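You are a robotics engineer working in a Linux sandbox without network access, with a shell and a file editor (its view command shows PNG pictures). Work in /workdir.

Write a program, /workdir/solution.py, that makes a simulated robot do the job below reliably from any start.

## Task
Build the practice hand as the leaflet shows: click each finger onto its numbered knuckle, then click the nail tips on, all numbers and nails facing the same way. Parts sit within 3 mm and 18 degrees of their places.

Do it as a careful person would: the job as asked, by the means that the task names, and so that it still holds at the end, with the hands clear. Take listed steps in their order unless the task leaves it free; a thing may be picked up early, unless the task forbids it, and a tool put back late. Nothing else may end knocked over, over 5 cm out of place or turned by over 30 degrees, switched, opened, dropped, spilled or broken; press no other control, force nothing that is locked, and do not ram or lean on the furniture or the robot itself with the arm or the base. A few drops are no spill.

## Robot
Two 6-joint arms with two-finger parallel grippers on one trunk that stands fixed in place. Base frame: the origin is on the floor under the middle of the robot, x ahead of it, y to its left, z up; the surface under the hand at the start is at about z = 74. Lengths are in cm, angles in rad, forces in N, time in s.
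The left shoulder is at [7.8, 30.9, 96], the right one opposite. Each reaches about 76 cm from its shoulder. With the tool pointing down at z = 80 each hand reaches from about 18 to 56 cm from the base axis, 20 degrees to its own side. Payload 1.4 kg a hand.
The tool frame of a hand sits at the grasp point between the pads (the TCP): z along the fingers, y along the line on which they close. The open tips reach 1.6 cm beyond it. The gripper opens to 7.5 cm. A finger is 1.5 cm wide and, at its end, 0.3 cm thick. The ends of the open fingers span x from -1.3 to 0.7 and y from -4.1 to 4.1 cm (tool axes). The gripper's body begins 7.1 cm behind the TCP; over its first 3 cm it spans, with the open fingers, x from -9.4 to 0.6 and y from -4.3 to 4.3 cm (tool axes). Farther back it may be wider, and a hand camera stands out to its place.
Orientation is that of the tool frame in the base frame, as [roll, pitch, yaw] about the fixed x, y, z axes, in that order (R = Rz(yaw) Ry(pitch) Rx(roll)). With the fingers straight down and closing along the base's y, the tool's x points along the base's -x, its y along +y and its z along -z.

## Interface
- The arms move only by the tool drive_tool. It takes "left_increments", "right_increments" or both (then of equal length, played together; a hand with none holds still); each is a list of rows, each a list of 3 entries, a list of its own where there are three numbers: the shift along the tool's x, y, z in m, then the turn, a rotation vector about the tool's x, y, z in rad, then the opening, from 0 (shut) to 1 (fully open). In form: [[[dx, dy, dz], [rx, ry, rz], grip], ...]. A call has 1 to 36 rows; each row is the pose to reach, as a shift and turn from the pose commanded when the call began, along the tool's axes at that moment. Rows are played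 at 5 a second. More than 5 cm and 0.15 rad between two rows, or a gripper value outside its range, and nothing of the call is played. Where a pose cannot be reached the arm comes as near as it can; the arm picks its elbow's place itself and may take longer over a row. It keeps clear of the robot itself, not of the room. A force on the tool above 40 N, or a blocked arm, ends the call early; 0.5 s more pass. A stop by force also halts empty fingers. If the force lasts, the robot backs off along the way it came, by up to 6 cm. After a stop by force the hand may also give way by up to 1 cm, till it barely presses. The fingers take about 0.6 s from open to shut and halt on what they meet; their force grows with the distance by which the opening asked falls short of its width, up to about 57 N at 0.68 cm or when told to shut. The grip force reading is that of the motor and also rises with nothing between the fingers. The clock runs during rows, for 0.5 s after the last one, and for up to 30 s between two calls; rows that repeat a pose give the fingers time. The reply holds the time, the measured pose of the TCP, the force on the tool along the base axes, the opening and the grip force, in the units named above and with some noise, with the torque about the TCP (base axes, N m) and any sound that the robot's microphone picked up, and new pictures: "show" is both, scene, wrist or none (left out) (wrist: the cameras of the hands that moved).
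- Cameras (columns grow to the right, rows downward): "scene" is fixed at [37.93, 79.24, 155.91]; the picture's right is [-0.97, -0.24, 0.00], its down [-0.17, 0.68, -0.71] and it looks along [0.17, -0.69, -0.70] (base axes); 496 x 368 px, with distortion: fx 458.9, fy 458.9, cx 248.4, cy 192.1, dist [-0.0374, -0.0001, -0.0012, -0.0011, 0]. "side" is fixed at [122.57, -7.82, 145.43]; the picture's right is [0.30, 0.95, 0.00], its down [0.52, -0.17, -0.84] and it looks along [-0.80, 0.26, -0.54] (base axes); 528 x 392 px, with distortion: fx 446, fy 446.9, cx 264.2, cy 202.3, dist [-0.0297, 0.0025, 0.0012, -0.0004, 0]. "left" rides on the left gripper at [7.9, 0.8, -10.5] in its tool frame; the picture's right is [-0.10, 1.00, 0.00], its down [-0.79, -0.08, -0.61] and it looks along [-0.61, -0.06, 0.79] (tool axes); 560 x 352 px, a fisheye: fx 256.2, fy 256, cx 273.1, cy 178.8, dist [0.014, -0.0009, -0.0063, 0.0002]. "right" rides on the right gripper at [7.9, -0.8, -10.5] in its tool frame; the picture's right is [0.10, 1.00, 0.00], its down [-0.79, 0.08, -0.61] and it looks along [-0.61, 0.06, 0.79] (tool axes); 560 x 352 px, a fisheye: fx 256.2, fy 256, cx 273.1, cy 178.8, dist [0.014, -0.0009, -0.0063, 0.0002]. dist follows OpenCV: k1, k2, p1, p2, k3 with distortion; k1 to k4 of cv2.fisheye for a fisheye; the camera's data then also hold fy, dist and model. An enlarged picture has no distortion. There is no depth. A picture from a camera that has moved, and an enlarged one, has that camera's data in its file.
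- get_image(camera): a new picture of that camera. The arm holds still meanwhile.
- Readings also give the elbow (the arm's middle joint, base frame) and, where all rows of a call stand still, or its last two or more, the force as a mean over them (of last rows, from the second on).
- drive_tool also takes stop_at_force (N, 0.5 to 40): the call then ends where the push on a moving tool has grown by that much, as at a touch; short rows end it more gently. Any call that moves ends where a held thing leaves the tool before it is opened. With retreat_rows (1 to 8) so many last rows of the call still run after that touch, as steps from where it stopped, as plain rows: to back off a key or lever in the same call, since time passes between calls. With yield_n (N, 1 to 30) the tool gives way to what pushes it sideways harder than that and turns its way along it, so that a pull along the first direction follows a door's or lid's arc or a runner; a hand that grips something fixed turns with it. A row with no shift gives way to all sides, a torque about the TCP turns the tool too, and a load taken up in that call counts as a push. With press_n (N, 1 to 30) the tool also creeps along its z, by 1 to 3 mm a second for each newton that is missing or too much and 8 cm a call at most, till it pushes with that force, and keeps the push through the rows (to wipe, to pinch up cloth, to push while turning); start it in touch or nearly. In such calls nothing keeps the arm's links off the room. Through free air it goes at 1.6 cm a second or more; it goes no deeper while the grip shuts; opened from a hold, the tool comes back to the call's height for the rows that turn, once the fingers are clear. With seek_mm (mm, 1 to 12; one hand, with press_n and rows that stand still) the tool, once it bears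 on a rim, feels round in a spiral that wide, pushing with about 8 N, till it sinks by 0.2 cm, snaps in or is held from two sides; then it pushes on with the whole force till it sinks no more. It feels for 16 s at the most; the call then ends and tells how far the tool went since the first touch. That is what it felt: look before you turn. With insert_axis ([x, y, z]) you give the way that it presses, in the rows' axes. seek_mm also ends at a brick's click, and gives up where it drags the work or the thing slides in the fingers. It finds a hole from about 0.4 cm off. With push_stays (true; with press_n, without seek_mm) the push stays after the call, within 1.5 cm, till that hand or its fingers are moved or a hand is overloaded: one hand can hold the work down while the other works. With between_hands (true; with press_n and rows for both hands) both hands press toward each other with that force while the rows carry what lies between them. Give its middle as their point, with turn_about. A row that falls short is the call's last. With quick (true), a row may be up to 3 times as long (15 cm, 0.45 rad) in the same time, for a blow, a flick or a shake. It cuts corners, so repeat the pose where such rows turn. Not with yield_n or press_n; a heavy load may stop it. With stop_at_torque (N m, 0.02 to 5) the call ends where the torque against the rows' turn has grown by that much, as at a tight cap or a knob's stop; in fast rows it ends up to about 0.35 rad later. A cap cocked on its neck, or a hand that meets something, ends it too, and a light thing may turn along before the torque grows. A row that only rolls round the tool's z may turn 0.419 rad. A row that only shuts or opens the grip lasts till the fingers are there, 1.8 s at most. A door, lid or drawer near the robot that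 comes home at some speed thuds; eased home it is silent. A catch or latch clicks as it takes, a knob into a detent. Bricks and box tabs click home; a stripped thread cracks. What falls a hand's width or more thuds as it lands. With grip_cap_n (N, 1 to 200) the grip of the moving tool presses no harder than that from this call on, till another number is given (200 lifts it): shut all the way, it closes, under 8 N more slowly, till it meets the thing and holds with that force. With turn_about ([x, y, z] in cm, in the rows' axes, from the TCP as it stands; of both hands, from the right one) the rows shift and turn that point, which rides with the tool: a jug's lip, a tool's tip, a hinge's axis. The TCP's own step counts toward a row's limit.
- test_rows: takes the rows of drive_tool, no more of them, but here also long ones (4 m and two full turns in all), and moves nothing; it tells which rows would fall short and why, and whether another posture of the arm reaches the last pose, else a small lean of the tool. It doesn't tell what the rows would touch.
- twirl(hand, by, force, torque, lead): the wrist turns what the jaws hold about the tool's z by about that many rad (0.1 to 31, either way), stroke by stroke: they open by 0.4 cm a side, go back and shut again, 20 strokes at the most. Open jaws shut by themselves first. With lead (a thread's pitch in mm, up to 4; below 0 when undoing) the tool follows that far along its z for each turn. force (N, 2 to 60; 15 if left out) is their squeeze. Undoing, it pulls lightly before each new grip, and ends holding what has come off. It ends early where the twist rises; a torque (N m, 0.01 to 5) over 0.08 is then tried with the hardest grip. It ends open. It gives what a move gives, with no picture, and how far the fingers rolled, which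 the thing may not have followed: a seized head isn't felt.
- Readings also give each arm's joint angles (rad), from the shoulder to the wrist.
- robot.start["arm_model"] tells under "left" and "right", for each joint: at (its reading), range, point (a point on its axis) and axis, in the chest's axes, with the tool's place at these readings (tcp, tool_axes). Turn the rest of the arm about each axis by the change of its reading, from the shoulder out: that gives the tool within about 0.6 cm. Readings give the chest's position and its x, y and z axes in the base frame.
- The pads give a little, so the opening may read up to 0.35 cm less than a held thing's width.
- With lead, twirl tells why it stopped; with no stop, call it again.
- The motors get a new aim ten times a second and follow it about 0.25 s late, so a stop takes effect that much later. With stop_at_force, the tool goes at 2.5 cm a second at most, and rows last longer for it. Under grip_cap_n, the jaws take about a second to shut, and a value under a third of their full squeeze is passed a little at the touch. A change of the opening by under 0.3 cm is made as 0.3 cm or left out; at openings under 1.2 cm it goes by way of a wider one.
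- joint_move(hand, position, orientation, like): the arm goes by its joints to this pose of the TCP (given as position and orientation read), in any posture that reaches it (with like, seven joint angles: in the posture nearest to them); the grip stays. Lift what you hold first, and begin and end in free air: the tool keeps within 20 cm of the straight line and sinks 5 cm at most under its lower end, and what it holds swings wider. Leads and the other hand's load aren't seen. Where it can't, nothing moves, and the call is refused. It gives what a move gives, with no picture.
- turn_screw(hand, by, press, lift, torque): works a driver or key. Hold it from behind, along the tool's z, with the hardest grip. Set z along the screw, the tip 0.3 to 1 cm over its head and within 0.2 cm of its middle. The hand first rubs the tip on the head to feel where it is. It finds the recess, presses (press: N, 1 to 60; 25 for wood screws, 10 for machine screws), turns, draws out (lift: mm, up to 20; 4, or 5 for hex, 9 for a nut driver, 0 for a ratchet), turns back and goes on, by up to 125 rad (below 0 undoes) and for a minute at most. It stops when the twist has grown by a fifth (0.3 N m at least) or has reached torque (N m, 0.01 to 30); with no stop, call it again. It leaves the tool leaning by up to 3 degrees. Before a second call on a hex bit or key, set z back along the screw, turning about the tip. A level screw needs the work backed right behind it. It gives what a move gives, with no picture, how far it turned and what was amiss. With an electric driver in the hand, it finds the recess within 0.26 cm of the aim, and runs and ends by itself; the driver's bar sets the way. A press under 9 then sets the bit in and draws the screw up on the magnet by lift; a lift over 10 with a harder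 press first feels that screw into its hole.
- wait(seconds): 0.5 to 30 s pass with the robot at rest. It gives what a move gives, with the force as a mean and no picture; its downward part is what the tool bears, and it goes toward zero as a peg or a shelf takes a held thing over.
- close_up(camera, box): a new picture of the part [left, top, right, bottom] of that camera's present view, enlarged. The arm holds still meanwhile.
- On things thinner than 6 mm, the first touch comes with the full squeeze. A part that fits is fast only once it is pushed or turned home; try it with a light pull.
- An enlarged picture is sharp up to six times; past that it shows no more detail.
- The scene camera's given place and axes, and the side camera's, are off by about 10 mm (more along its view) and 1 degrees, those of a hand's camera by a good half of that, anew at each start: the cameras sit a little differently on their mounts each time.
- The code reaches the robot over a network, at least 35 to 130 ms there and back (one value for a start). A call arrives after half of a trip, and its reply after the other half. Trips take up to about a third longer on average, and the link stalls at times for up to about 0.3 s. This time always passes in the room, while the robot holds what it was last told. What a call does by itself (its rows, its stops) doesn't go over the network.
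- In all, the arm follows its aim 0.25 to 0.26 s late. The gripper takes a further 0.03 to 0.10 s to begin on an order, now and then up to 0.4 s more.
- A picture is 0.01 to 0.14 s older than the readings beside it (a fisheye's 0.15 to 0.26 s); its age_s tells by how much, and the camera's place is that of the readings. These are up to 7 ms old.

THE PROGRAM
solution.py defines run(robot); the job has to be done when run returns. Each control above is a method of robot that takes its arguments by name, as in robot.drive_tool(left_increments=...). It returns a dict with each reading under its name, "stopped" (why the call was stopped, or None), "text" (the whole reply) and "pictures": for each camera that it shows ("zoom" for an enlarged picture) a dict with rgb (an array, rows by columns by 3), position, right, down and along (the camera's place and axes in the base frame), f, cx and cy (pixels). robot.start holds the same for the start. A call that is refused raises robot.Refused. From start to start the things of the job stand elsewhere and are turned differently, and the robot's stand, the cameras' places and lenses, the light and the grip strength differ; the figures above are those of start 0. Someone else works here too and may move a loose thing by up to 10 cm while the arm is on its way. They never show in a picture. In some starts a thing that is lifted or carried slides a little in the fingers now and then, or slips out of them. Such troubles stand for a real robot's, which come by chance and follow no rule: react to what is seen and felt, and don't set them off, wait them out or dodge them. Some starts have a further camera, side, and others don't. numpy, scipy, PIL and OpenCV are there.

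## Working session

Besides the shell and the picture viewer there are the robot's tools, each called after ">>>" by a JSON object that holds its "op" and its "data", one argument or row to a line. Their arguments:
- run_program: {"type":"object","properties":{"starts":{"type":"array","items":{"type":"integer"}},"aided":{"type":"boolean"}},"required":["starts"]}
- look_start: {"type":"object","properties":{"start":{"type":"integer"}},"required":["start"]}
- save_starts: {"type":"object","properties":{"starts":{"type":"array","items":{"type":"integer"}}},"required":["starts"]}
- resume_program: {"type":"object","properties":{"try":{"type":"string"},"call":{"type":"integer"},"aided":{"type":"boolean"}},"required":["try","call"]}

Start 0 reads:
time: 0.0
left_position: [28.54, 43.13, 100.44]
left_orientation: [3.124, -0.002, -3.136]
left_force: [-0.7, -0.3, -0.4]
left_ft_torque: [0.03, 0.02, -0.02]
left_gripper_width: 7.49
left_grasp_force: 0.0
left_joint angles: [-0.445, 0.103, 0.0, 1.62, 1.414, 1.587, -0.44]
left_elbow: [10.3, 31.98, 122.28]
right_position: [31.39, -23.81, 100.65]
right_orientation: [3.131, 0.0, -3.14]
right_force: [-0.1, 0.0, 0.4]
right_ft_torque: [0.03, 0.02, 0.0]
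right_gripper_width: 7.49
right_grasp_force: 0.0
right_joint angles: [0.201, 0.124, 0.0, 1.588, 1.428, 1.562, 0.199]
right_elbow: [11.21, -28.88, 122.2]
chest position: [0.0, 0.0, 96.01]
chest axes: [[1.0, 0.0, 0.0], [0.0, 1.0, 0.0], [0.0, 0.0, 1.0]]
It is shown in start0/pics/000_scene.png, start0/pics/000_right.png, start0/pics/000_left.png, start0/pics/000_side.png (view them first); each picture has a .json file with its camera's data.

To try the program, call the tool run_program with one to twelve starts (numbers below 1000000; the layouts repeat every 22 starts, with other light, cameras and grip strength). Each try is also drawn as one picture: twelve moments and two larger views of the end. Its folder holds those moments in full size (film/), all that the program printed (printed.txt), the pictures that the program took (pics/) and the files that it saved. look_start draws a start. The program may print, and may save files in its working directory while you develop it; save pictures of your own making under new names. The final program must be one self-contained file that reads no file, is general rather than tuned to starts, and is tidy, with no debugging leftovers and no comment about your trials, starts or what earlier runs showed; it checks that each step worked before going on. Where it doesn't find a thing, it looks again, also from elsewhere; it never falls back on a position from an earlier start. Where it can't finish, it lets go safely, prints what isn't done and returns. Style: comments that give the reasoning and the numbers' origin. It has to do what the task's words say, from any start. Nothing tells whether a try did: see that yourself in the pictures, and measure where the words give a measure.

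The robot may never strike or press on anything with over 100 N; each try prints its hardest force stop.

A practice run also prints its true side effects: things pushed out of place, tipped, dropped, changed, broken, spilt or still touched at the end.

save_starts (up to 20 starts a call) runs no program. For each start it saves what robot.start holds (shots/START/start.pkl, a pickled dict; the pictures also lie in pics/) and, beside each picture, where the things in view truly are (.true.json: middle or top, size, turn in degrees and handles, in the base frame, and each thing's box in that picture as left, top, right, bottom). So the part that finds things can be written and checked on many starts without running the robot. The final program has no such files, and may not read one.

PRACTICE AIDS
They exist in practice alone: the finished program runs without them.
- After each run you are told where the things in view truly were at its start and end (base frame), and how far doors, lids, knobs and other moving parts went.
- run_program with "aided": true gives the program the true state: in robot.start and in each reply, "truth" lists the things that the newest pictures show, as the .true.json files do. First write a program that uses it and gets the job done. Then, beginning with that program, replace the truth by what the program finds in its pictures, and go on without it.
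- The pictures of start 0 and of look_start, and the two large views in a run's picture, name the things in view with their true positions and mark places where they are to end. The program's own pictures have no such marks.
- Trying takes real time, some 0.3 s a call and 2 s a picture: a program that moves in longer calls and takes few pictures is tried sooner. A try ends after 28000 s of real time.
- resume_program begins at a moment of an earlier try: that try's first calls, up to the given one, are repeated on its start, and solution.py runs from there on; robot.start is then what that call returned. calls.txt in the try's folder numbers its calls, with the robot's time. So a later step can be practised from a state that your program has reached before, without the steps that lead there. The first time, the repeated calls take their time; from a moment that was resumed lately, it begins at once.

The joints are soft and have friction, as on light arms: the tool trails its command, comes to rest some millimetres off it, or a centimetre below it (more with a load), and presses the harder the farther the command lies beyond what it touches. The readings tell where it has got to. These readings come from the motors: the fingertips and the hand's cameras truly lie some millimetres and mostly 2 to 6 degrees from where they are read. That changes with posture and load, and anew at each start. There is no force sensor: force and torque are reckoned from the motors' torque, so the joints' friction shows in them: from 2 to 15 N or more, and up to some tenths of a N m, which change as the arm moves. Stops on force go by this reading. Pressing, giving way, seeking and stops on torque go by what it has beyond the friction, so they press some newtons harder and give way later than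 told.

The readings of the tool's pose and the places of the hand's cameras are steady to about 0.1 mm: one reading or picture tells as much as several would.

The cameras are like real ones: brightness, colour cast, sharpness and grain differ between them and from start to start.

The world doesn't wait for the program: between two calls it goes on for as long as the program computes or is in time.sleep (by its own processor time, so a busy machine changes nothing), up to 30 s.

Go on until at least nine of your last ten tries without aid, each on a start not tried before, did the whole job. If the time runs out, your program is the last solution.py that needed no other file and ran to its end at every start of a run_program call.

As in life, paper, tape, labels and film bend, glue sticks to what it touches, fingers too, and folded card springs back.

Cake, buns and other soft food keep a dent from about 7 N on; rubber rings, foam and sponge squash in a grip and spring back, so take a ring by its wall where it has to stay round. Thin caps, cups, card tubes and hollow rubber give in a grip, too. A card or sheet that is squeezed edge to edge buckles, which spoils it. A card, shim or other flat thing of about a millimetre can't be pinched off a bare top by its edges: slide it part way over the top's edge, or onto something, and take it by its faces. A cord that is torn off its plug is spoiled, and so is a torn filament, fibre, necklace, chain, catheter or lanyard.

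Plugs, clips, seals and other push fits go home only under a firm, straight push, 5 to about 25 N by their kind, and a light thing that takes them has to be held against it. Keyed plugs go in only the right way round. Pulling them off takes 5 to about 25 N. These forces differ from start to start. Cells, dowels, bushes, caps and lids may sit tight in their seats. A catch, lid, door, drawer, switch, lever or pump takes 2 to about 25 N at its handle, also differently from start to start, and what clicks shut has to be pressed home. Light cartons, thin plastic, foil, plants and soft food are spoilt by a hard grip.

```bash
cd /workdir; ls -laR . | head -50; cat start0/pics/*.json; python3 -c "import cv2, scipy, numpy; print(cv2.__version__, scipy.__version__, numpy.__version__)"; nproc; free -g
```

```text
.:
total 16
drwxr-xr-x  4 agent agent 4096 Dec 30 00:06 .
drwxr-xr-x 22 root  root  4096 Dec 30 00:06 ..
drwxr-xr-x  2 agent agent 4096 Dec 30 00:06 pics
drwxr-xr-x  3 agent agent 4096 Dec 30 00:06 start0

./pics:
total 8
drwxr-xr-x 2 agent agent 4096 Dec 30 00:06 .
drwxr-xr-x 4 agent agent 4096 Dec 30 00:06 ..

./start0:
total 12
drwxr-xr-x 3 agent agent 4096 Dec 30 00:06 .
drwxr-xr-x 4 agent agent 4096 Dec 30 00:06 ..
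drwxr-xr-x 2 agent agent 4096 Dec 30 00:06 pics

./start0/pics:
total 1152
drwxr-xr-x 2 agent agent   4096 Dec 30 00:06 .
drwxr-xr-x 3 agent agent   4096 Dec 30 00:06 ..
-rw-r--r-- 1 agent agent    273 Jan  1  1970 000_left.json
-rw-r--r-- 1 agent agent 280885 Jan  1  1970 000_left.png
-rw-r--r-- 1 agent agent    272 Jan  1  1970 000_right.json
-rw-r--r-- 1 agent agent 248132 Jan  1  1970 000_right.png
-rw-r--r-- 1 agent agent    276 Jan  1  1970 000_scene.json
-rw-r--r-- 1 agent agent 277523 Jan  1  1970 000_scene.png
-rw-r--r-- 1 agent agent    274 Jan  1  1970 000_side.json
-rw-r--r-- 1 agent agent 341542 Jan  1  1970 000_side.png
{"position": [20.57, 43.85, 110.85], "right": [0.0924, 0.9956, 0.0168], "down": [0.7883, -0.0834, 0.6096], "along": [0.6083, -0.0432, -0.7925], "f": 256.2, "cx": 273.1, "cy": 178.8, "fy": 256.0, "dist": [0.014, -0.0009, -0.0063, 0.0002], "model": "fisheye", "age_s": 0.218}{"position": [23.36, -24.69, 111.02], "right": [-0.0993, 0.995, 0.0104], "down": [0.7864, 0.0721, 0.6134], "along": [0.6095, 0.0691, -0.7897], "f": 256.2, "cx": 273.1, "cy": 178.8, "fy": 256.0, "dist": [0.014, -0.0009, -0.0063, 0.0002], "model": "fisheye", "age_s": 0.191}{"position": [37.93, 79.24, 155.91], "right": [-0.9702, -0.2424, 0.0], "down": [-0.17, 0.6804, -0.7128], "along": [0.1728, -0.6915, -0.7014], "f": 458.9, "cx": 248.4, "cy": 192.1, "fy": 458.9, "dist": [-0.0374, -0.0001, -0.0012, -0.0011, 0], "model": "radial", "age_s": 0.032}{"position": [122.57, -7.82, 145.43], "right": [0.305, 0.9523, 0.0], "down": [0.5186, -0.1661, -0.8387], "along": [-0.7987, 0.2558, -0.5446], "f": 446.0, "cx": 264.2, "cy": 202.3, "fy": 446.9, "dist": [-0.0297, 0.0025, 0.0012, -0.0004, 0], "model": "radial", "age_s": 0.015}4.12.0 1.16.1 2.3.5
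2
               total        used        free      shared  buff/cache   available
Mem:               3           0           3           0           0           3
Swap:              0           0           0
```

View /workdir/start0/pics/000_scene.png

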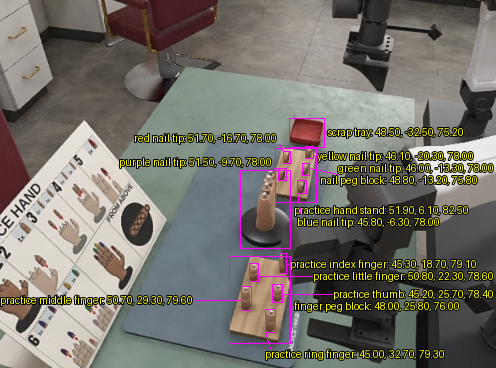

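View /workdir/start0/pics/000_right.png

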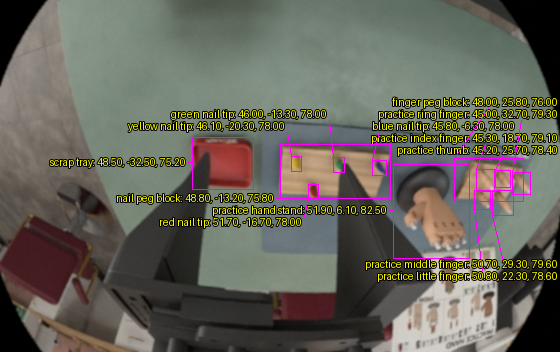

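View /workdir/start0/pics/000_left.png

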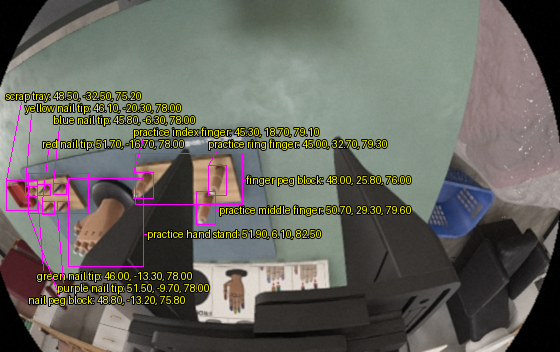

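View /workdir/start0/pics/000_side.png

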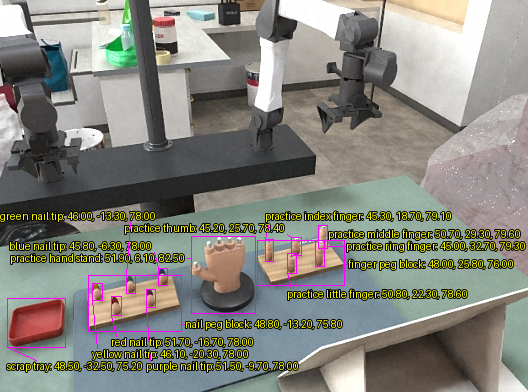

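>>> {"op": "save_starts", "data": {
  "starts": [0,1,2,3,4,5,6,7,8,9,10,11,12,13,14,15,16,17,18,19]
}}

```text
shots/0: start.pkl, pics/000_scene.true.json, pics/000_right.true.json, pics/000_left.true.json, pics/000_side.true.json
shots/1: start.pkl, pics/000_scene.true.json, pics/000_right.true.json, pics/000_left.true.json, pics/000_side.true.json
shots/2: start.pkl, pics/000_scene.true.json, pics/000_right.true.json, pics/000_left.true.json, pics/000_side.true.json
shots/3: start.pkl, pics/000_scene.true.json, pics/000_right.true.json, pics/000_left.true.json, pics/000_side.true.json
shots/4: start.pkl, pics/000_scene.true.json, pics/000_right.true.json, pics/000_left.true.json, pics/000_side.true.json
shots/5: start.pkl, pics/000_scene.true.json, pics/000_right.true.json, pics/000_left.true.json, pics/000_side.true.json
shots/6: start.pkl, pics/000_scene.true.json, pics/000_right.true.json, pics/000_left.true.json, pics/000_side.true.json
shots/7: start.pkl, pics/000_scene.true.json, pics/000_right.true.json, pics/000_left.true.json, pics/000_side.true.json
shots/8: start.pkl, pics/000_scene.true.json, pics/000_right.true.json, pics/000_left.true.json, pics/000_side.true.json
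shots/9: start.pkl, pics/000_scene.true.json, pics/000_right.true.json, pics/000_left.true.json, pics/000_side.true.json
shots/10: start.pkl, pics/000_scene.true.json, pics/000_right.true.json, pics/000_left.true.json, pics/000_side.true.json
shots/11: start.pkl, pics/000_scene.true.json, pics/000_right.true.json, pics/000_left.true.json, pics/000_side.true.json
shots/12: start.pkl, pics/000_scene.true.json, pics/000_right.true.json, pics/000_left.true.json, pics/000_side.true.json
shots/13: start.pkl, pics/000_scene.true.json, pics/000_right.true.json, pics/000_left.true.json, pics/000_side.true.json
shots/14: start.pkl, pics/000_scene.true.json, pics/000_right.true.json, pics/000_left.true.json, pics/000_side.true.json
shots/15: start.pkl, pics/000_scene.true.json, pics/000_right.true.json, pics/000_left.true.json, pics/000_side.true.json
shots/16: start.pkl, pics/000_scene.true.json, pics/000_right.true.json, pics/000_left.true.json, pics/000_side.true.json
shots/17: start.pkl, pics/000_scene.true.json, pics/000_right.true.json, pics/000_left.true.json, pics/000_side.true.json
shots/18: start.pkl, pics/000_scene.true.json, pics/000_right.true.json, pics/000_left.true.json, pics/000_side.true.json
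shots/19: start.pkl, pics/000_scene.true.json, pics/000_right.true.json, pics/000_left.true.json, pics/000_side.true.json
```

```bash
cd /workdir; ls -R shots | head -40
```

```text
shots:
0
1
10
11
12
13
14
15
16
17
18
19
2
3
4
5
6
7
8
9

shots/0:
pics
start.pkl

shots/0/pics:
000_left.json
000_left.png
000_left.true.json
000_right.json
000_right.png
000_right.true.json
000_scene.json
000_scene.png
000_scene.true.json
000_side.json
000_side.png
000_side.true.json
```

>>> {"op": "save_starts", "data": {
  "starts": [20,21,22,23,24,25,26,27,28,29,30,31,32,33,34,35,36,37,38,39]
}}

```text
shots/20: start.pkl, pics/000_scene.true.json, pics/000_right.true.json, pics/000_left.true.json, pics/000_side.true.json
shots/21: start.pkl, pics/000_scene.true.json, pics/000_right.true.json, pics/000_left.true.json, pics/000_side.true.json
shots/22: start.pkl, pics/000_scene.true.json, pics/000_right.true.json, pics/000_left.true.json, pics/000_side.true.json
shots/23: start.pkl, pics/000_scene.true.json, pics/000_right.true.json, pics/000_left.true.json, pics/000_side.true.json
shots/24: start.pkl, pics/000_scene.true.json, pics/000_right.true.json, pics/000_left.true.json, pics/000_side.true.json
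shots/25: start.pkl, pics/000_scene.true.json, pics/000_right.true.json, pics/000_left.true.json, pics/000_side.true.json
shots/26: start.pkl, pics/000_scene.true.json, pics/000_right.true.json, pics/000_left.true.json, pics/000_side.true.json
shots/27: start.pkl, pics/000_scene.true.json, pics/000_right.true.json, pics/000_left.true.json, pics/000_side.true.json
shots/28: start.pkl, pics/000_scene.true.json, pics/000_right.true.json, pics/000_left.true.json, pics/000_side.true.json
shots/29: start.pkl, pics/000_scene.true.json, pics/000_right.true.json, pics/000_left.true.json, pics/000_side.true.json
shots/30: start.pkl, pics/000_scene.true.json, pics/000_right.true.json, pics/000_left.true.json, pics/000_side.true.json
shots/31: start.pkl, pics/000_scene.true.json, pics/000_right.true.json, pics/000_left.true.json, pics/000_side.true.json
shots/32: start.pkl, pics/000_scene.true.json, pics/000_right.true.json, pics/000_left.true.json, pics/000_side.true.json
shots/33: start.pkl, pics/000_scene.true.json, pics/000_right.true.json, pics/000_left.true.json, pics/000_side.true.json
shots/34: start.pkl, pics/000_scene.true.json, pics/000_right.true.json, pics/000_left.true.json, pics/000_side.true.json
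shots/35: start.pkl, pics/000_scene.true.json, pics/000_right.true.json, pics/000_left.true.json, pics/000_side.true.json
shots/36: start.pkl, pics/000_scene.true.json, pics/000_right.true.json, pics/000_left.true.json, pics/000_side.true.json
shots/37: start.pkl, pics/000_scene.true.json, pics/000_right.true.json, pics/000_left.true.json, pics/000_side.true.json
shots/38: start.pkl, pics/000_scene.true.json, pics/000_right.true.json, pics/000_left.true.json, pics/000_side.true.json
shots/39: start.pkl, pics/000_scene.true.json, pics/000_right.true.json, pics/000_left.true.json, pics/000_side.true.json
```

```bash
cd /workdir; cat shots/0/pics/000_scene.true.json; echo; python3 -c "
import pickle
s=pickle.load(open('shots/0/start.pkl','rb'))
for k,v in s.items():
    if k=='pictures':
        for c,p in v.items(): print(c,{a:(b if a!='rgb' else b.shape) for a,b in p.items()})
    else: print(k,repr(v))
"
```

```text
{"time_s": 0.0, "things": [{"name": "practice hand stand", "centre": [51.9, 6.1, 82.5], "size": [13.5, 12.0, 15.5], "yaw": -89.0, "tilt": 0, "foot_top_z": [74.8, 90.3], "box": [240, 170, 290, 248]}, {"name": "practice thumb", "centre": [45.2, 25.7, 78.4], "size": [2.0, 1.9, 4.4], "yaw": -89.0, "tilt": 0, "foot_top_z": [76.2, 80.6], "box": [272, 284, 282, 302]}, {"name": "red nail tip", "centre": [51.7, -16.7, 78.0], "size": [1.6, 1.7, 3.7], "yaw": -89.0, "tilt": 0, "foot_top_z": [76.2, 79.9], "box": [283, 151, 290, 163]}, {"name": "practice index finger", "centre": [45.3, 18.7, 79.1], "size": [1.8, 1.8, 5.8], "yaw": -89.0, "tilt": 0, "foot_top_z": [76.2, 82.0], "box": [279, 253, 286, 273]}, {"name": "blue nail tip", "centre": [45.8, -6.3, 78.0], "size": [1.6, 1.7, 3.7], "yaw": -89.0, "tilt": 0, "foot_top_z": [76.2, 79.9], "box": [297, 180, 306, 193]}, {"name":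 "practice middle finger", "centre": [50.7, 29.3, 79.6], "size": [1.8, 1.8, 6.8], "yaw": -89.0, "tilt": 0, "foot_top_z": [76.2, 83.0], "box": [241, 286, 251, 310]}, {"name": "yellow nail tip", "centre": [46.1, -20.3, 78.0], "size": [1.6, 1.7, 3.7], "yaw": -89.0, "tilt": 0, "foot_top_z": [76.2, 79.9], "box": [305, 146, 313, 158]}, {"name": "practice ring finger", "centre": [45.0, 32.7, 79.3], "size": [1.8, 1.8, 6.3], "yaw": -89.0, "tilt": 0, "foot_top_z": [76.2, 82.5], "box": [265, 309, 275, 332]}, {"name": "green nail tip", "centre": [46.0, -13.3, 78.0], "size": [1.6, 1.7, 3.7], "yaw": -89.0, "tilt": 0, "foot_top_z": [76.2, 79.9], "box": [302, 163, 309, 175]}, {"name": "practice little finger", "centre": [50.8, 22.3, 78.6], "size": [1.7, 1.6, 4.8], "yaw": -89.0, "tilt": 0, "foot_top_z": [76.2, 81.0], "box": [249, 263, 258, 281]}, {"name": "purple nail tip", "centre": [51.5, -9.7, 78.0], "size": [1.6, 1.7, 3.7], "yaw": -89.0, "tilt": 0, "foot_top_z": [76.2, 79.9], "box": [278, 168, 286, 180]}, {"name": "scrap tray", "centre": [48.5, -32.5, 75.2], "size": [10.0, 9.0, 2.4], "yaw": -90.0, "tilt": 0, "foot_top_z": [74.0, 76.4], "box": [289, 118, 324, 147]}, {"name": "nail peg block", "centre": [48.8, -13.2, 75.8], "size": [18.4, 9.6, 2.0], "yaw": -89.0, "tilt": 0, "foot_top_z": [74.8, 76.8], "box": [275, 148, 316, 202]}, {"name": "finger peg block", "centre": [48.0, 25.8, 76.0], "size": [18.4, 9.6, 2.4], "yaw": -89.0, "tilt": 0, "foot_top_z": [74.8, 77.2], "box": [229, 256, 290, 343]}]}
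stopped None
text 'time: 0.0\nleft_position: [28.54, 43.13, 100.44]\nleft_orientation: [3.124, -0.002, -3.136]\nleft_force: [-0.7, -0.3, -0.4]\nleft_ft_torque: [0.03, 0.02, -0.02]\nleft_gripper_width: 7.49\nleft_grasp_force: 0.0\nleft_joint angles: [-0.445, 0.103, 0.0, 1.62, 1.414, 1.587, -0.44]\nleft_elbow: [10.3, 31.98, 122.28]\nright_position: [31.39, -23.81, 100.65]\nright_orientation: [3.131, 0.0, -3.14]\nright_force: [-0.1, 0.0, 0.4]\nright_ft_torque: [0.03, 0.02, 0.0]\nright_gripper_width: 7.49\nright_grasp_force: 0.0\nright_joint angles: [0.201, 0.124, 0.0, 1.588, 1.428, 1.562, 0.199]\nright_elbow: [11.21, -28.88, 122.2]\nchest position: [0.0, 0.0, 96.01]\nchest axes: [[1.0, 0.0, 0.0], [0.0, 1.0, 0.0], [0.0, 0.0, 1.0]]'
time 0.0
left_position [28.54, 43.13, 100.44]
left_orientation [3.124, -0.002, -3.136]
left_force [-0.7, -0.3, -0.4]
left_ft_torque [0.03, 0.02, -0.02]
left_gripper_width 7.49
left_grasp_force 0.0
left_joint angles [-0.445, 0.103, 0.0, 1.62, 1.414, 1.587, -0.44]
left_elbow [10.3, 31.98, 122.28]
right_position [31.39, -23.81, 100.65]
right_orientation [3.131, 0.0, -3.14]
right_force [-0.1, 0.0, 0.4]
right_ft_torque [0.03, 0.02, 0.0]
right_gripper_width 7.49
right_grasp_force 0.0
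right_joint angles [0.201, 0.124, 0.0, 1.588, 1.428, 1.562, 0.199]
right_elbow [11.21, -28.88, 122.2]
chest position [0.0, 0.0, 96.01]
chest axes [[1.0, 0.0, 0.0], [0.0, 1.0, 0.0], [0.0, 0.0, 1.0]]
scene {'position': array([ 37.93,  79.24, 155.91]), 'right': array([-0.9702, -0.2424,  0.    ]), 'down': array([-0.17  ,  0.6804, -0.7128]), 'along': array([ 0.1728, -0.6915, -0.7014]), 'f': 458.9, 'cx': 248.4, 'cy': 192.1, 'fy': 458.9, 'dist': array([-0.0374, -0.0001, -0.0012, -0.0011,  0.    ]), 'model': 'radial', 'age_s': 0.032, 'rgb': (368, 496, 3)}
right {'position': array([ 23.36, -24.69, 111.02]), 'right': array([-0.0993,  0.995 ,  0.0104]), 'down': array([0.7864, 0.0721, 0.6134]), 'along': array([ 0.6095,  0.0691, -0.7897]), 'f': 256.2, 'cx': 273.1, 'cy': 178.8, 'fy': 256.0, 'dist': array([ 0.014 , -0.0009, -0.0063,  0.0002]), 'model': 'fisheye', 'age_s': 0.191, 'rgb': (352, 560, 3)}
left {'position': array([ 20.57,  43.85, 110.85]), 'right': array([0.0924, 0.9956, 0.0168]), 'down': array([ 0.7883, -0.0834,  0.6096]), 'along': array([ 0.6083, -0.0432, -0.7925]), 'f': 256.2, 'cx': 273.1, 'cy': 178.8, 'fy': 256.0, 'dist': array([ 0.014 , -0.0009, -0.0063,  0.0002]), 'model': 'fisheye', 'age_s': 0.218, 'rgb': (352, 560, 3)}
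side {'position': array([122.57,  -7.82, 145.43]), 'right': array([0.305 , 0.9523, 0.    ]), 'down': array([ 0.5186, -0.1661, -0.8387]), 'along': array([-0.7987,  0.2558, -0.5446]), 'f': 446.0, 'cx': 264.2, 'cy': 202.3, 'fy': 446.9, 'dist': array([-0.0297,  0.0025,  0.0012, -0.0004,  0.    ]), 'model': 'radial', 'age_s': 0.015, 'rgb': (392, 528, 3)}
arm_model {'left': {'at': [-0.44541, 0.10367, 0.0, 1.61949, 1.41319, 1.58668, -0.44017], 'range': [[-2.58309, 3.01942], [-1.53589, 2.05949], [0.0, 0.0], [0.03491, 3.05433], [-1.53589, 1.53589], [0.03491, 3.10669], [-2.05949, 2.05949]], 'point': [[6.0, 30.0, -4.09], [7.81, 30.86, 0.0], [7.81, 30.86, 0.0], [10.27, 32.04, 26.26], [32.95, 42.86, 28.47], [36.55, 44.58, 21.09], [32.97, 42.94, 17.54]], 'axis': [[0.0, 0.0, -1.0], [-0.4308, 0.9024, 0.0], [0.0, 0.0, 0.0], [-0.4308, 0.9024, 0.0], [-0.4308, 0.9024, 0.0], [0.9024, 0.4308, 0.0053], [0.0021, -0.0167, 0.9999]], 'slides': [False, False, False, False, False, False, False], 'tcp': [28.55, 43.14, 4.45], 'tool_axes': [[-1.0, -0.0053, 0.002], [-0.0053, 0.9998, 0.0167], [-0.0021, 0.0167, -0.9999]]}, 'right': {'at': [0.20036, 0.12427, 0.0, 1.58755, 1.4275, 1.5612, 0.19844], 'range': [[-2.58309, 3.01942], [-1.53589, 2.05949], [0.0, 0.0], [0.03491, 3.05433], [-1.53589, 1.53589], [0.03491, 3.10669], [-2.05949, 2.05949]], 'point': [[6.0, -30.0, -4.09], [7.96, -29.6, 0.0], [7.96, -29.6, 0.0], [11.17, -28.95, 26.2], [35.77, -23.95, 28.69], [39.65, -23.17, 21.3], [35.78, -23.92, 17.76]], 'axis': [[0.0, 0.0, 1.0], [-0.199, 0.98, 0.0], [0.0, 0.0, 0.0], [-0.199, 0.98, 0.0], [-0.199, 0.98, 0.0], [-0.98, -0.199, -0.0022], [0.0002, 0.0098, -1.0]], 'slides': [False, False, False, False, False, False, False], 'tcp': [31.39, -23.8, 4.66], 'tool_axes': [[-1.0, -0.0019, -0.0002], [-0.0019, 1.0, 0.0098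], [0.0002, 0.0098, -1.0]]}}
```

```bash
cd /workdir; python3 -c "
import pickle, json, glob
for i in range(40):
    s=pickle.load(open(f'shots/{i}/start.pkl','rb'))
    T={}
    for f in glob.glob(f'shots/{i}/pics/*.true.json'):
        for t in json.load(open(f))['things']: T[t['name']]=t
    print(i, list(s['pictures']), s['left_position'], s['right_position'], s['chest position'])
    if i<23:
      for n in sorted(T): print('    ',n,T[n]['centre'],T[n]['size'],T[n]['yaw'],T[n]['foot_top_z'])
" > overview.txt; head -150 overview.txt
```

```text
0 ['scene', 'right', 'left', 'side'] [28.54, 43.13, 100.44] [31.39, -23.81, 100.65] [0.0, 0.0, 96.01]
     blue nail tip [45.8, -6.3, 78.0] [1.6, 1.7, 3.7] -89.0 [76.2, 79.9]
     finger peg block [48.0, 25.8, 76.0] [18.4, 9.6, 2.4] -89.0 [74.8, 77.2]
     green nail tip [46.0, -13.3, 78.0] [1.6, 1.7, 3.7] -89.0 [76.2, 79.9]
     nail peg block [48.8, -13.2, 75.8] [18.4, 9.6, 2.0] -89.0 [74.8, 76.8]
     practice hand stand [51.9, 6.1, 82.5] [13.5, 12.0, 15.5] -89.0 [74.8, 90.3]
     practice index finger [45.3, 18.7, 79.1] [1.8, 1.8, 5.8] -89.0 [76.2, 82.0]
     practice little finger [50.8, 22.3, 78.6] [1.7, 1.6, 4.8] -89.0 [76.2, 81.0]
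     practice middle finger [50.7, 29.3, 79.6] [1.8, 1.8, 6.8] -89.0 [76.2, 83.0]
     practice ring finger [45.0, 32.7, 79.3] [1.8, 1.8, 6.3] -89.0 [76.2, 82.5]
     practice thumb [45.2, 25.7, 78.4] [2.0, 1.9, 4.4] -89.0 [76.2, 80.6]
     purple nail tip [51.5, -9.7, 78.0] [1.6, 1.7, 3.7] -89.0 [76.2, 79.9]
     red nail tip [51.7, -16.7, 78.0] [1.6, 1.7, 3.7] -89.0 [76.2, 79.9]
     scrap tray [48.5, -32.5, 75.2] [10.0, 9.0, 2.4] -90.0 [74.0, 76.4]
     yellow nail tip [46.1, -20.3, 78.0] [1.6, 1.7, 3.7] -89.0 [76.2, 79.9]
1 ['scene', 'right', 'left', 'side'] [25.15, 47.46, 100.77] [25.47, -9.64, 100.75] [-0.01, -0.01, 95.99]
     blue nail tip [46.3, 4.4, 78.0] [1.6, 1.7, 3.7] -90.0 [76.2, 79.9]
     finger peg block [49.3, 36.4, 76.0] [18.4, 9.6, 2.4] -90.0 [74.8, 77.2]
     green nail tip [46.2, -2.6, 78.0] [1.6, 1.7, 3.7] -90.0 [76.2, 79.9]
     nail peg block [49.1, -2.6, 75.8] [18.4, 9.6, 2.0] -90.0 [74.8, 76.8]
     practice hand stand [52.7, 16.6, 82.5] [13.5, 12.0, 15.5] -90.0 [74.8, 90.3]
     practice index finger [46.5, 29.4, 79.1] [1.8, 1.8, 5.8] -90.0 [76.2, 82.0]
     practice little finger [52.1, 32.9, 78.6] [1.7, 1.6, 4.8] -90.0 [76.2, 81.0]
     practice middle finger [52.1, 39.9, 79.6] [1.8, 1.8, 6.8] -90.0 [76.2, 83.0]
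     practice ring finger [46.6, 43.4, 79.3] [1.8, 1.8, 6.3] -90.0 [76.2, 82.5]
     practice thumb [46.5, 36.4, 78.4] [2.0, 1.9, 4.4] -90.0 [76.2, 80.6]
     purple nail tip [51.9, 0.9, 78.0] [1.6, 1.7, 3.7] -90.0 [76.2, 79.9]
     red nail tip [51.8, -6.1, 78.0] [1.6, 1.7, 3.7] -90.0 [76.2, 79.9]
     scrap tray [48.5, -22.5, 75.2] [10.0, 9.0, 2.4] -90.0 [74.0, 76.4]
     yellow nail tip [46.2, -9.6, 78.0] [1.6, 1.7, 3.7] -90.0 [76.2, 79.9]
2 ['scene', 'right', 'left', 'side'] [27.2, 45.02, 100.48] [30.58, -13.05, 100.67] [-0.0, 0.01, 95.99]
     blue nail tip [44.3, -1.4, 78.0] [1.6, 1.7, 3.7] -92.0 [76.2, 79.9]
     finger peg block [48.2, 30.5, 76.0] [18.4, 9.6, 2.4] -92.0 [74.8, 77.2]
     green nail tip [44.1, -8.4, 78.0] [1.6, 1.7, 3.7] -92.0 [76.2, 79.9]
     nail peg block [46.9, -8.5, 75.8] [18.4, 9.6, 2.0] -92.0 [74.8, 76.8]
     practice hand board [56.1, 11.2, 74.4] [65.0, 34.0, 0.8] -92.0 [74.0, 74.8]
     practice hand stand [51.1, 10.6, 82.5] [13.5, 12.0, 15.5] -92.0 [74.8, 90.3]
     practice index finger [45.2, 23.6, 79.1] [1.8, 1.8, 5.8] -92.0 [76.2, 82.0]
     practice little finger [50.9, 26.9, 78.6] [1.7, 1.6, 4.8] -92.0 [76.2, 81.0]
     practice middle finger [51.1, 33.9, 79.6] [1.8, 1.8, 6.8] -92.0 [76.2, 83.0]
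     practice ring finger [45.7, 37.6, 79.3] [1.8, 1.8, 6.3] -92.0 [76.2, 82.5]
     practice thumb [45.4, 30.6, 78.4] [2.0, 1.9, 4.4] -92.0 [76.2, 80.6]
     purple nail tip [49.8, -5.1, 78.0] [1.6, 1.7, 3.7] -92.0 [76.2, 79.9]
     red nail tip [49.6, -12.1, 78.0] [1.6, 1.7, 3.7] -92.0 [76.2, 79.9]
     scrap tray [48.5, -32.5, 75.2] [10.0, 9.0, 2.4] -90.0 [74.0, 76.4]
     yellow nail tip [43.8, -15.4, 78.0] [1.6, 1.7, 3.7] -92.0 [76.2, 79.9]
3 ['scene', 'right', 'left', 'side'] [26.31, 46.78, 100.61] [29.78, -14.98, 100.67] [0.01, -0.02, 96.0]
     blue nail tip [45.9, 1.8, 78.0] [1.6, 1.7, 3.7] -89.0 [76.2, 79.9]
     finger peg block [48.2, 33.9, 76.0] [18.4, 9.6, 2.4] -89.0 [74.8, 77.2]
     green nail tip [46.0, -5.2, 78.0] [1.6, 1.7, 3.7] -89.0 [76.2, 79.9]
     nail peg block [48.8, -5.1, 75.8] [18.4, 9.6, 2.0] -89.0 [74.8, 76.8]
     practice hand stand [52.0, 14.2, 82.5] [13.5, 12.0, 15.5] -89.0 [74.8, 90.3]
     practice index finger [45.5, 26.8, 79.1] [1.8, 1.8, 5.8] -89.0 [76.2, 82.0]
     practice little finger [51.0, 30.4, 78.6] [1.7, 1.6, 4.8] -89.0 [76.2, 81.0]
     practice middle finger [50.9, 37.4, 79.6] [1.8, 1.8, 6.8] -89.0 [76.2, 83.0]
     practice ring finger [45.2, 40.8, 79.3] [1.8, 1.8, 6.3] -89.0 [76.2, 82.5]
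     practice thumb [45.4, 33.8, 78.4] [2.0, 1.9, 4.4] -89.0 [76.2, 80.6]
     purple nail tip [51.5, -1.6, 78.0] [1.6, 1.7, 3.7] -89.0 [76.2, 79.9]
     red nail tip [51.6, -8.6, 78.0] [1.6, 1.7, 3.7] -89.0 [76.2, 79.9]
     scrap tray [48.5, -27.5, 75.2] [10.0, 9.0, 2.4] -90.0 [74.0, 76.4]
     yellow nail tip [46.1, -12.2, 78.0] [1.6, 1.7, 3.7] -89.0 [76.2, 79.9]
4 ['scene', 'right', 'left', 'side'] [25.01, 47.68, 100.55] [27.3, -44.83, 100.47] [0.01, -0.01, 96.0]
     blue nail tip [44.6, 4.8, 78.0] [1.6, 1.7, 3.7] -92.0 [76.2, 79.9]
     finger peg block [48.4, 36.7, 76.0] [18.4, 9.6, 2.4] -92.0 [74.8, 77.2]
     green nail tip [44.4, -2.2, 78.0] [1.6, 1.7, 3.7] -92.0 [76.2, 79.9]
     practice hand stand [51.3, 16.9, 82.5] [13.5, 12.0, 15.5] -92.0 [74.8, 90.3]
     practice index finger [45.4, 29.8, 79.1] [1.8, 1.8, 5.8] -92.0 [76.2, 82.0]
     practice little finger [51.1, 33.1, 78.6] [1.7, 1.6, 4.8] -92.0 [76.2, 81.0]
     practice middle finger [51.4, 40.1, 79.6] [1.8, 1.8, 6.8] -92.0 [76.2, 83.0]
     practice ring finger [45.9, 43.8, 79.3] [1.8, 1.8, 6.3] -92.0 [76.2, 82.5]
     practice thumb [45.6, 36.8, 78.4] [2.0, 1.9, 4.4] -92.0 [76.2, 80.6]
     purple nail tip [50.1, 1.2, 78.0] [1.6, 1.7, 3.7] -92.0 [76.2, 79.9]
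     red nail tip [49.9, -5.8, 78.0] [1.6, 1.7, 3.7] -92.0 [76.2, 79.9]
     scrap tray [48.5, -22.5, 75.2] [10.0, 9.0, 2.4] -90.0 [74.0, 76.4]
     yellow nail tip [44.2, -9.2, 78.0] [1.6, 1.7, 3.7] -92.0 [76.2, 79.9]
5 ['scene', 'right', 'left', 'side'] [21.49, 50.73, 100.49] [26.55, -5.94, 100.67] [0.01, -0.01, 96.01]
     blue nail tip [49.2, 15.3, 78.0] [1.6, 1.7, 3.7] -93.0 [76.2, 79.9]
     finger peg block [53.5, 47.1, 76.0] [18.4, 9.6, 2.4] -93.0 [74.8, 77.2]
     green nail tip [48.9, 8.3, 78.0] [1.6, 1.7, 3.7] -93.0 [76.2, 79.9]
     nail peg block [51.7, 8.2, 75.8] [18.4, 9.6, 2.0] -93.0 [74.8, 76.8]
     practice hand stand [56.1, 27.3, 82.5] [13.5, 12.0, 15.5] -93.0 [74.8, 90.3]
     practice index finger [50.4, 40.3, 79.1] [1.8, 1.8, 5.8] -93.0 [76.2, 82.0]
     practice little finger [56.2, 43.5, 78.6] [1.7, 1.6, 4.8] -93.0 [76.2, 81.0]
     practice middle finger [56.5, 50.5, 79.6] [1.8, 1.8, 6.8] -93.0 [76.2, 83.0]
     practice ring finger [51.1, 54.3, 79.3] [1.8, 1.8, 6.3] -93.0 [76.2, 82.5]
     practice thumb [50.8, 47.3, 78.4] [2.0, 1.9, 4.4] -93.0 [76.2, 80.6]
     purple nail tip [54.6, 11.6, 78.0] [1.6, 1.7, 3.7] -93.0 [76.2, 79.9]
     red nail tip [54.3, 4.6, 78.0] [1.6, 1.7, 3.7] -93.0 [76.2, 79.9]
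     scrap tray [53.5, -17.5, 75.2] [10.0, 9.0, 2.4] -90.0 [74.0, 76.4]
     yellow nail tip [48.5, 1.3, 78.0] [1.6, 1.7, 3.7] -93.0 [76.2, 79.9]
6 ['scene', 'right', 'left', 'side'] [28.12, 43.33, 100.47] [31.72, -23.41, 100.68] [-0.01, -0.0, 96.0]
     blue nail tip [44.7, -5.1, 78.0] [1.6, 1.7, 3.7] -92.0 [76.2, 79.9]
     finger peg block [48.5, 26.8, 76.0] [18.4, 9.6, 2.4] -92.0 [74.8, 77.2]
     green nail tip [44.4, -12.1, 78.0] [1.6, 1.7, 3.7] -92.0 [76.2, 79.9]
     nail peg block [47.3, -12.2, 75.8] [18.4, 9.6, 2.0] -92.0 [74.8, 76.8]
     practice hand stand [51.4, 7.0, 82.5] [13.5, 12.0, 15.5] -92.0 [74.8, 90.3]
     practice index finger [45.5, 19.9, 79.1] [1.8, 1.8, 5.8] -92.0 [76.2, 82.0]
     practice little finger [51.2, 23.2, 78.6] [1.7, 1.6, 4.8] -92.0 [76.2, 81.0]
     practice middle finger [51.4, 30.2, 79.6] [1.8, 1.8, 6.8] -92.0 [76.2, 83.0]
     practice ring finger [45.9, 33.9, 79.3] [1.8, 1.8, 6.3] -92.0 [76.2, 82.5]
     practice thumb [45.7, 26.9, 78.4] [2.0, 1.9, 4.4] -92.0 [76.2, 80.6]
     purple nail tip [50.1, -8.7, 78.0] [1.6, 1.7, 3.7] -92.0 [76.2, 79.9]
     red nail tip [49.9, -15.7, 78.0] [1.6, 1.7, 3.7] -92.0 [76.2, 79.9]
     scrap tray [48.5, -37.5, 75.2] [10.0, 9.0, 2.4] -90.0 [74.0, 76.4]
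     yellow nail tip [44.2, -19.1, 78.0] [1.6, 1.7, 3.7] -92.0 [76.2, 79.9]
7 ['scene', 'right', 'left', 'side'] [23.29, 49.44, 100.48] [26.9, -5.26, 100.72] [0.0, 0.01, 96.0]
     blue nail tip [45.7, 9.6, 78.0] [1.6, 1.7, 3.7] -88.0 [76.2, 79.9]
     finger peg block [47.6, 41.6, 76.0] [18.4, 9.6, 2.4] -88.0 [74.8, 77.2]
     green nail tip [45.9, 2.6, 78.0] [1.6, 1.7, 3.7] -88.0 [76.2, 79.9]
     nail peg block [48.7, 2.6, 75.8] [18.4, 9.6, 2.0] -88.0 [74.8, 76.8]
     practice hand stand [51.7, 22.0, 82.5] [13.5, 12.0, 15.5] -88.0 [74.8, 90.3]
     practice index finger [45.0, 34.5, 79.1] [1.8, 1.8, 5.8] -88.0 [76.2, 82.0]
     practice little finger [50.5, 38.2, 78.6] [1.7, 1.6, 4.8] -88.0 [76.2, 81.0]
     practice middle finger [50.3, 45.2, 79.6] [1.8, 1.8, 6.8] -88.0 [76.2, 83.0]
     practice ring finger [44.6, 48.5, 79.3] [1.8, 1.8, 6.3] -88.0 [76.2, 82.5]
     practice thumb [44.8, 41.5, 78.4] [2.0, 1.9, 4.4] -88.0 [76.2, 80.6]
     purple nail tip [51.4, 6.2, 78.0] [1.6, 1.7, 3.7] -88.0 [76.2, 79.9]
     red nail tip [51.6, -0.8, 78.0] [1.6, 1.7, 3.7] -88.0 [76.2, 79.9]
     scrap tray [48.5, -17.5, 75.2] [10.0, 9.0, 2.4] -90.0 [74.0, 76.4]
     yellow nail tip [46.1, -4.4, 78.0] [1.6, 1.7, 3.7] -88.0 [76.2, 79.9]
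8 ['scene', 'right', 'left', 'side'] [29.28, 41.49, 100.49] [28.77, -17.17, 100.68] [-0.01, -0.02, 96.01]
     blue nail tip [46.1, -9.7, 78.0] [1.6, 1.7, 3.7] -88.0 [76.2, 79.9]
     finger peg block [47.9, 22.3, 76.0] [18.4, 9.6, 2.4] -88.0 [74.8, 77.2]
     green nail tip [46.3, -16.7, 78.0] [1.6, 1.7, 3.7] -88.0 [76.2, 79.9]
     nail peg block [49.1, -16.6, 75.8] [18.4, 9.6, 2.0] -88.0 [74.8, 76.8]
     practice hand board [57.0, 3.6, 74.4] [65.0, 34.0, 0.8] -88.0 [74.0, 74.8]
     practice hand stand [52.0, 2.7, 82.5] [13.5, 12.0, 15.5] -88.0 [74.8, 90.3]
     practice index finger [45.3, 15.3, 79.1] [1.8, 1.8, 5.8] -88.0 [76.2, 82.0]
     practice little finger [50.8, 18.9, 78.6] [1.7, 1.6, 4.8] -88.0 [76.2, 81.0]
     practice middle finger [50.6, 25.9, 79.6] [1.8, 1.8, 6.8] -88.0 [76.2, 83.0]
     practice ring finger [44.9, 29.2, 79.3] [1.8, 1.8, 6.3] -88.0 [76.2, 82.5]
     practice thumb [45.1, 22.2, 78.4] [2.0, 1.9, 4.4] -88.0 [76.2, 80.6]
     purple nail tip [51.8, -13.1, 78.0] [1.6, 1.7, 3.7] -88.0 [76.2, 79.9]
     red nail tip [52.0, -20.1, 78.0] [1.6, 1.7, 3.7] -88.0 [76.2, 79.9]
     scrap tray [48.5, -37.5, 75.2] [10.0, 9.0, 2.4] -90.0 [74.0, 76.4]
     yellow nail tip [46.5, -23.7, 78.0] [1.6, 1.7, 3.7] -88.0 [76.2, 79.9]
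9 ['scene', 'right', 'left', 'side'] [27.94, 44.27, 100.49] [29.27, -15.22, 100.73] [-0.0, -0.01, 95.99]
     blue nail tip [46.1, -3.7, 78.0] [1.6, 1.7, 3.7] -88.0 [76.2, 79.9]
     finger peg block [47.8, 28.4, 76.0] [18.4, 9.6, 2.4] -88.0 [74.8, 77.2]
     green nail tip [46.3, -10.7, 78.0] [1.6, 1.7, 3.7] -88.0 [76.2, 79.9]
     nail peg block [49.1, -10.6, 75.8] [18.4, 9.6, 2.0] -88.0 [74.8, 76.8]
     practice hand stand [52.0, 8.8, 82.5] [13.5, 12.0, 15.5] -88.0 [74.8, 90.3]
     practice index finger [45.3, 21.3, 79.1] [1.8, 1.8, 5.8] -88.0 [76.2, 82.0]
     practice little finger [50.8, 25.0, 78.6] [1.7, 1.6, 4.8] -88.0 [76.2, 81.0]
     practice middle finger [50.5, 32.0, 79.6] [1.8, 1.8, 6.8] -88.0 [76.2, 83.0]
     practice ring finger [44.8, 35.3, 79.3] [1.8, 1.8, 6.3] -88.0 [76.2, 82.5]
     practice thumb [45.0, 28.3, 78.4] [2.0, 1.9, 4.4] -88.0 [76.2, 80.6]
     purple nail tip [51.8, -7.0, 78.0] [1.6, 1.7, 3.7] -88.0 [76.2, 79.9]
     red nail tip [52.0, -14.0, 78.0] [1.6, 1.7, 3.7] -88.0 [76.2, 79.9]
     scrap tray [48.5, -32.5, 75.2] [10.0, 9.0, 2.4] -90.0 [74.0, 76.4]
```

```bash
cd /workdir; python3 -c "
import pickle, numpy as np, cv2
for c in ['scene','side']:
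  ims=[]
  for i in range(12):
    s=pickle.load(open(f'shots/{i}/start.pkl','rb'))
    im=np.zeros((400,530,3),np.uint8)
    if c in s['pictures']:
        r=s['pictures'][c]['rgb']; h,w=min(400,r.shape[0]),min(530,r.shape[1]); im[:h,:w]=r[:h,:w]; print(i,c,r.shape,s['pictures'][c]['position'],s['pictures'][c]['f'])
    cv2.putText(im,str(i),(5,20),0,0.7,(255,255,0),2)
    ims.append(im)
  M=np.vstack([np.hstack(ims[k*3:k*3+3]) for k in range(4)])
  cv2.imwrite(f'pics/m_{c}.png',M[:,:,::-1])
"
```

```text
0 scene (368, 496, 3) [ 37.93  79.24 155.91] 458.9
1 scene (368, 496, 3) [108.82  57.97 152.37] 377.9
2 scene (368, 496, 3) [ 92.71 -41.85 147.47] 414.1
3 scene (368, 496, 3) [100.89   3.8  167.51] 448.9
4 scene (368, 496, 3) [ 32.94  81.85 165.3 ] 473.2
5 scene (368, 496, 3) [ 32.57 102.05 146.14] 489.7
6 scene (368, 496, 3) [106.97 -14.44 157.64] 436.4
7 scene (368, 496, 3) [ 27.08  88.24 159.55] 453.5
8 scene (368, 496, 3) [100.22 -35.57 154.98] 405.4
9 scene (368, 496, 3) [116.43  -5.04 150.53] 434.1
10 scene (368, 496, 3) [ 22.9   61.01 179.2 ] 445.8
11 scene (368, 496, 3) [ 24.95 -29.18 166.32] 431.5
0 side (392, 528, 3) [122.57  -7.82 145.43] 446.0
1 side (392, 528, 3) [ -1.17 107.47 228.89] 515.9
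2 side (392, 528, 3) [ 29.6   73.42 161.18] 486.3
3 side (392, 528, 3) [ 31.11  27.26 184.06] 445.1
4 side (392, 528, 3) [132.24  21.22 153.76] 418.4
5 side (392, 528, 3) [112.47  72.96 146.04] 400.9
6 side (392, 528, 3) [ 19.94  29.9  178.72] 442.0
7 side (392, 528, 3) [121.49  52.4  142.2 ] 515.9
8 side (392, 528, 3) [ -4.08 111.58 214.36] 515.9
9 side (392, 528, 3) [-12.08  73.57 123.51] 442.1
10 side (392, 528, 3) [115.79   8.32 173.77] 515.9
11 side (392, 528, 3) [ 28.73  70.85 166.34] 479.2
```

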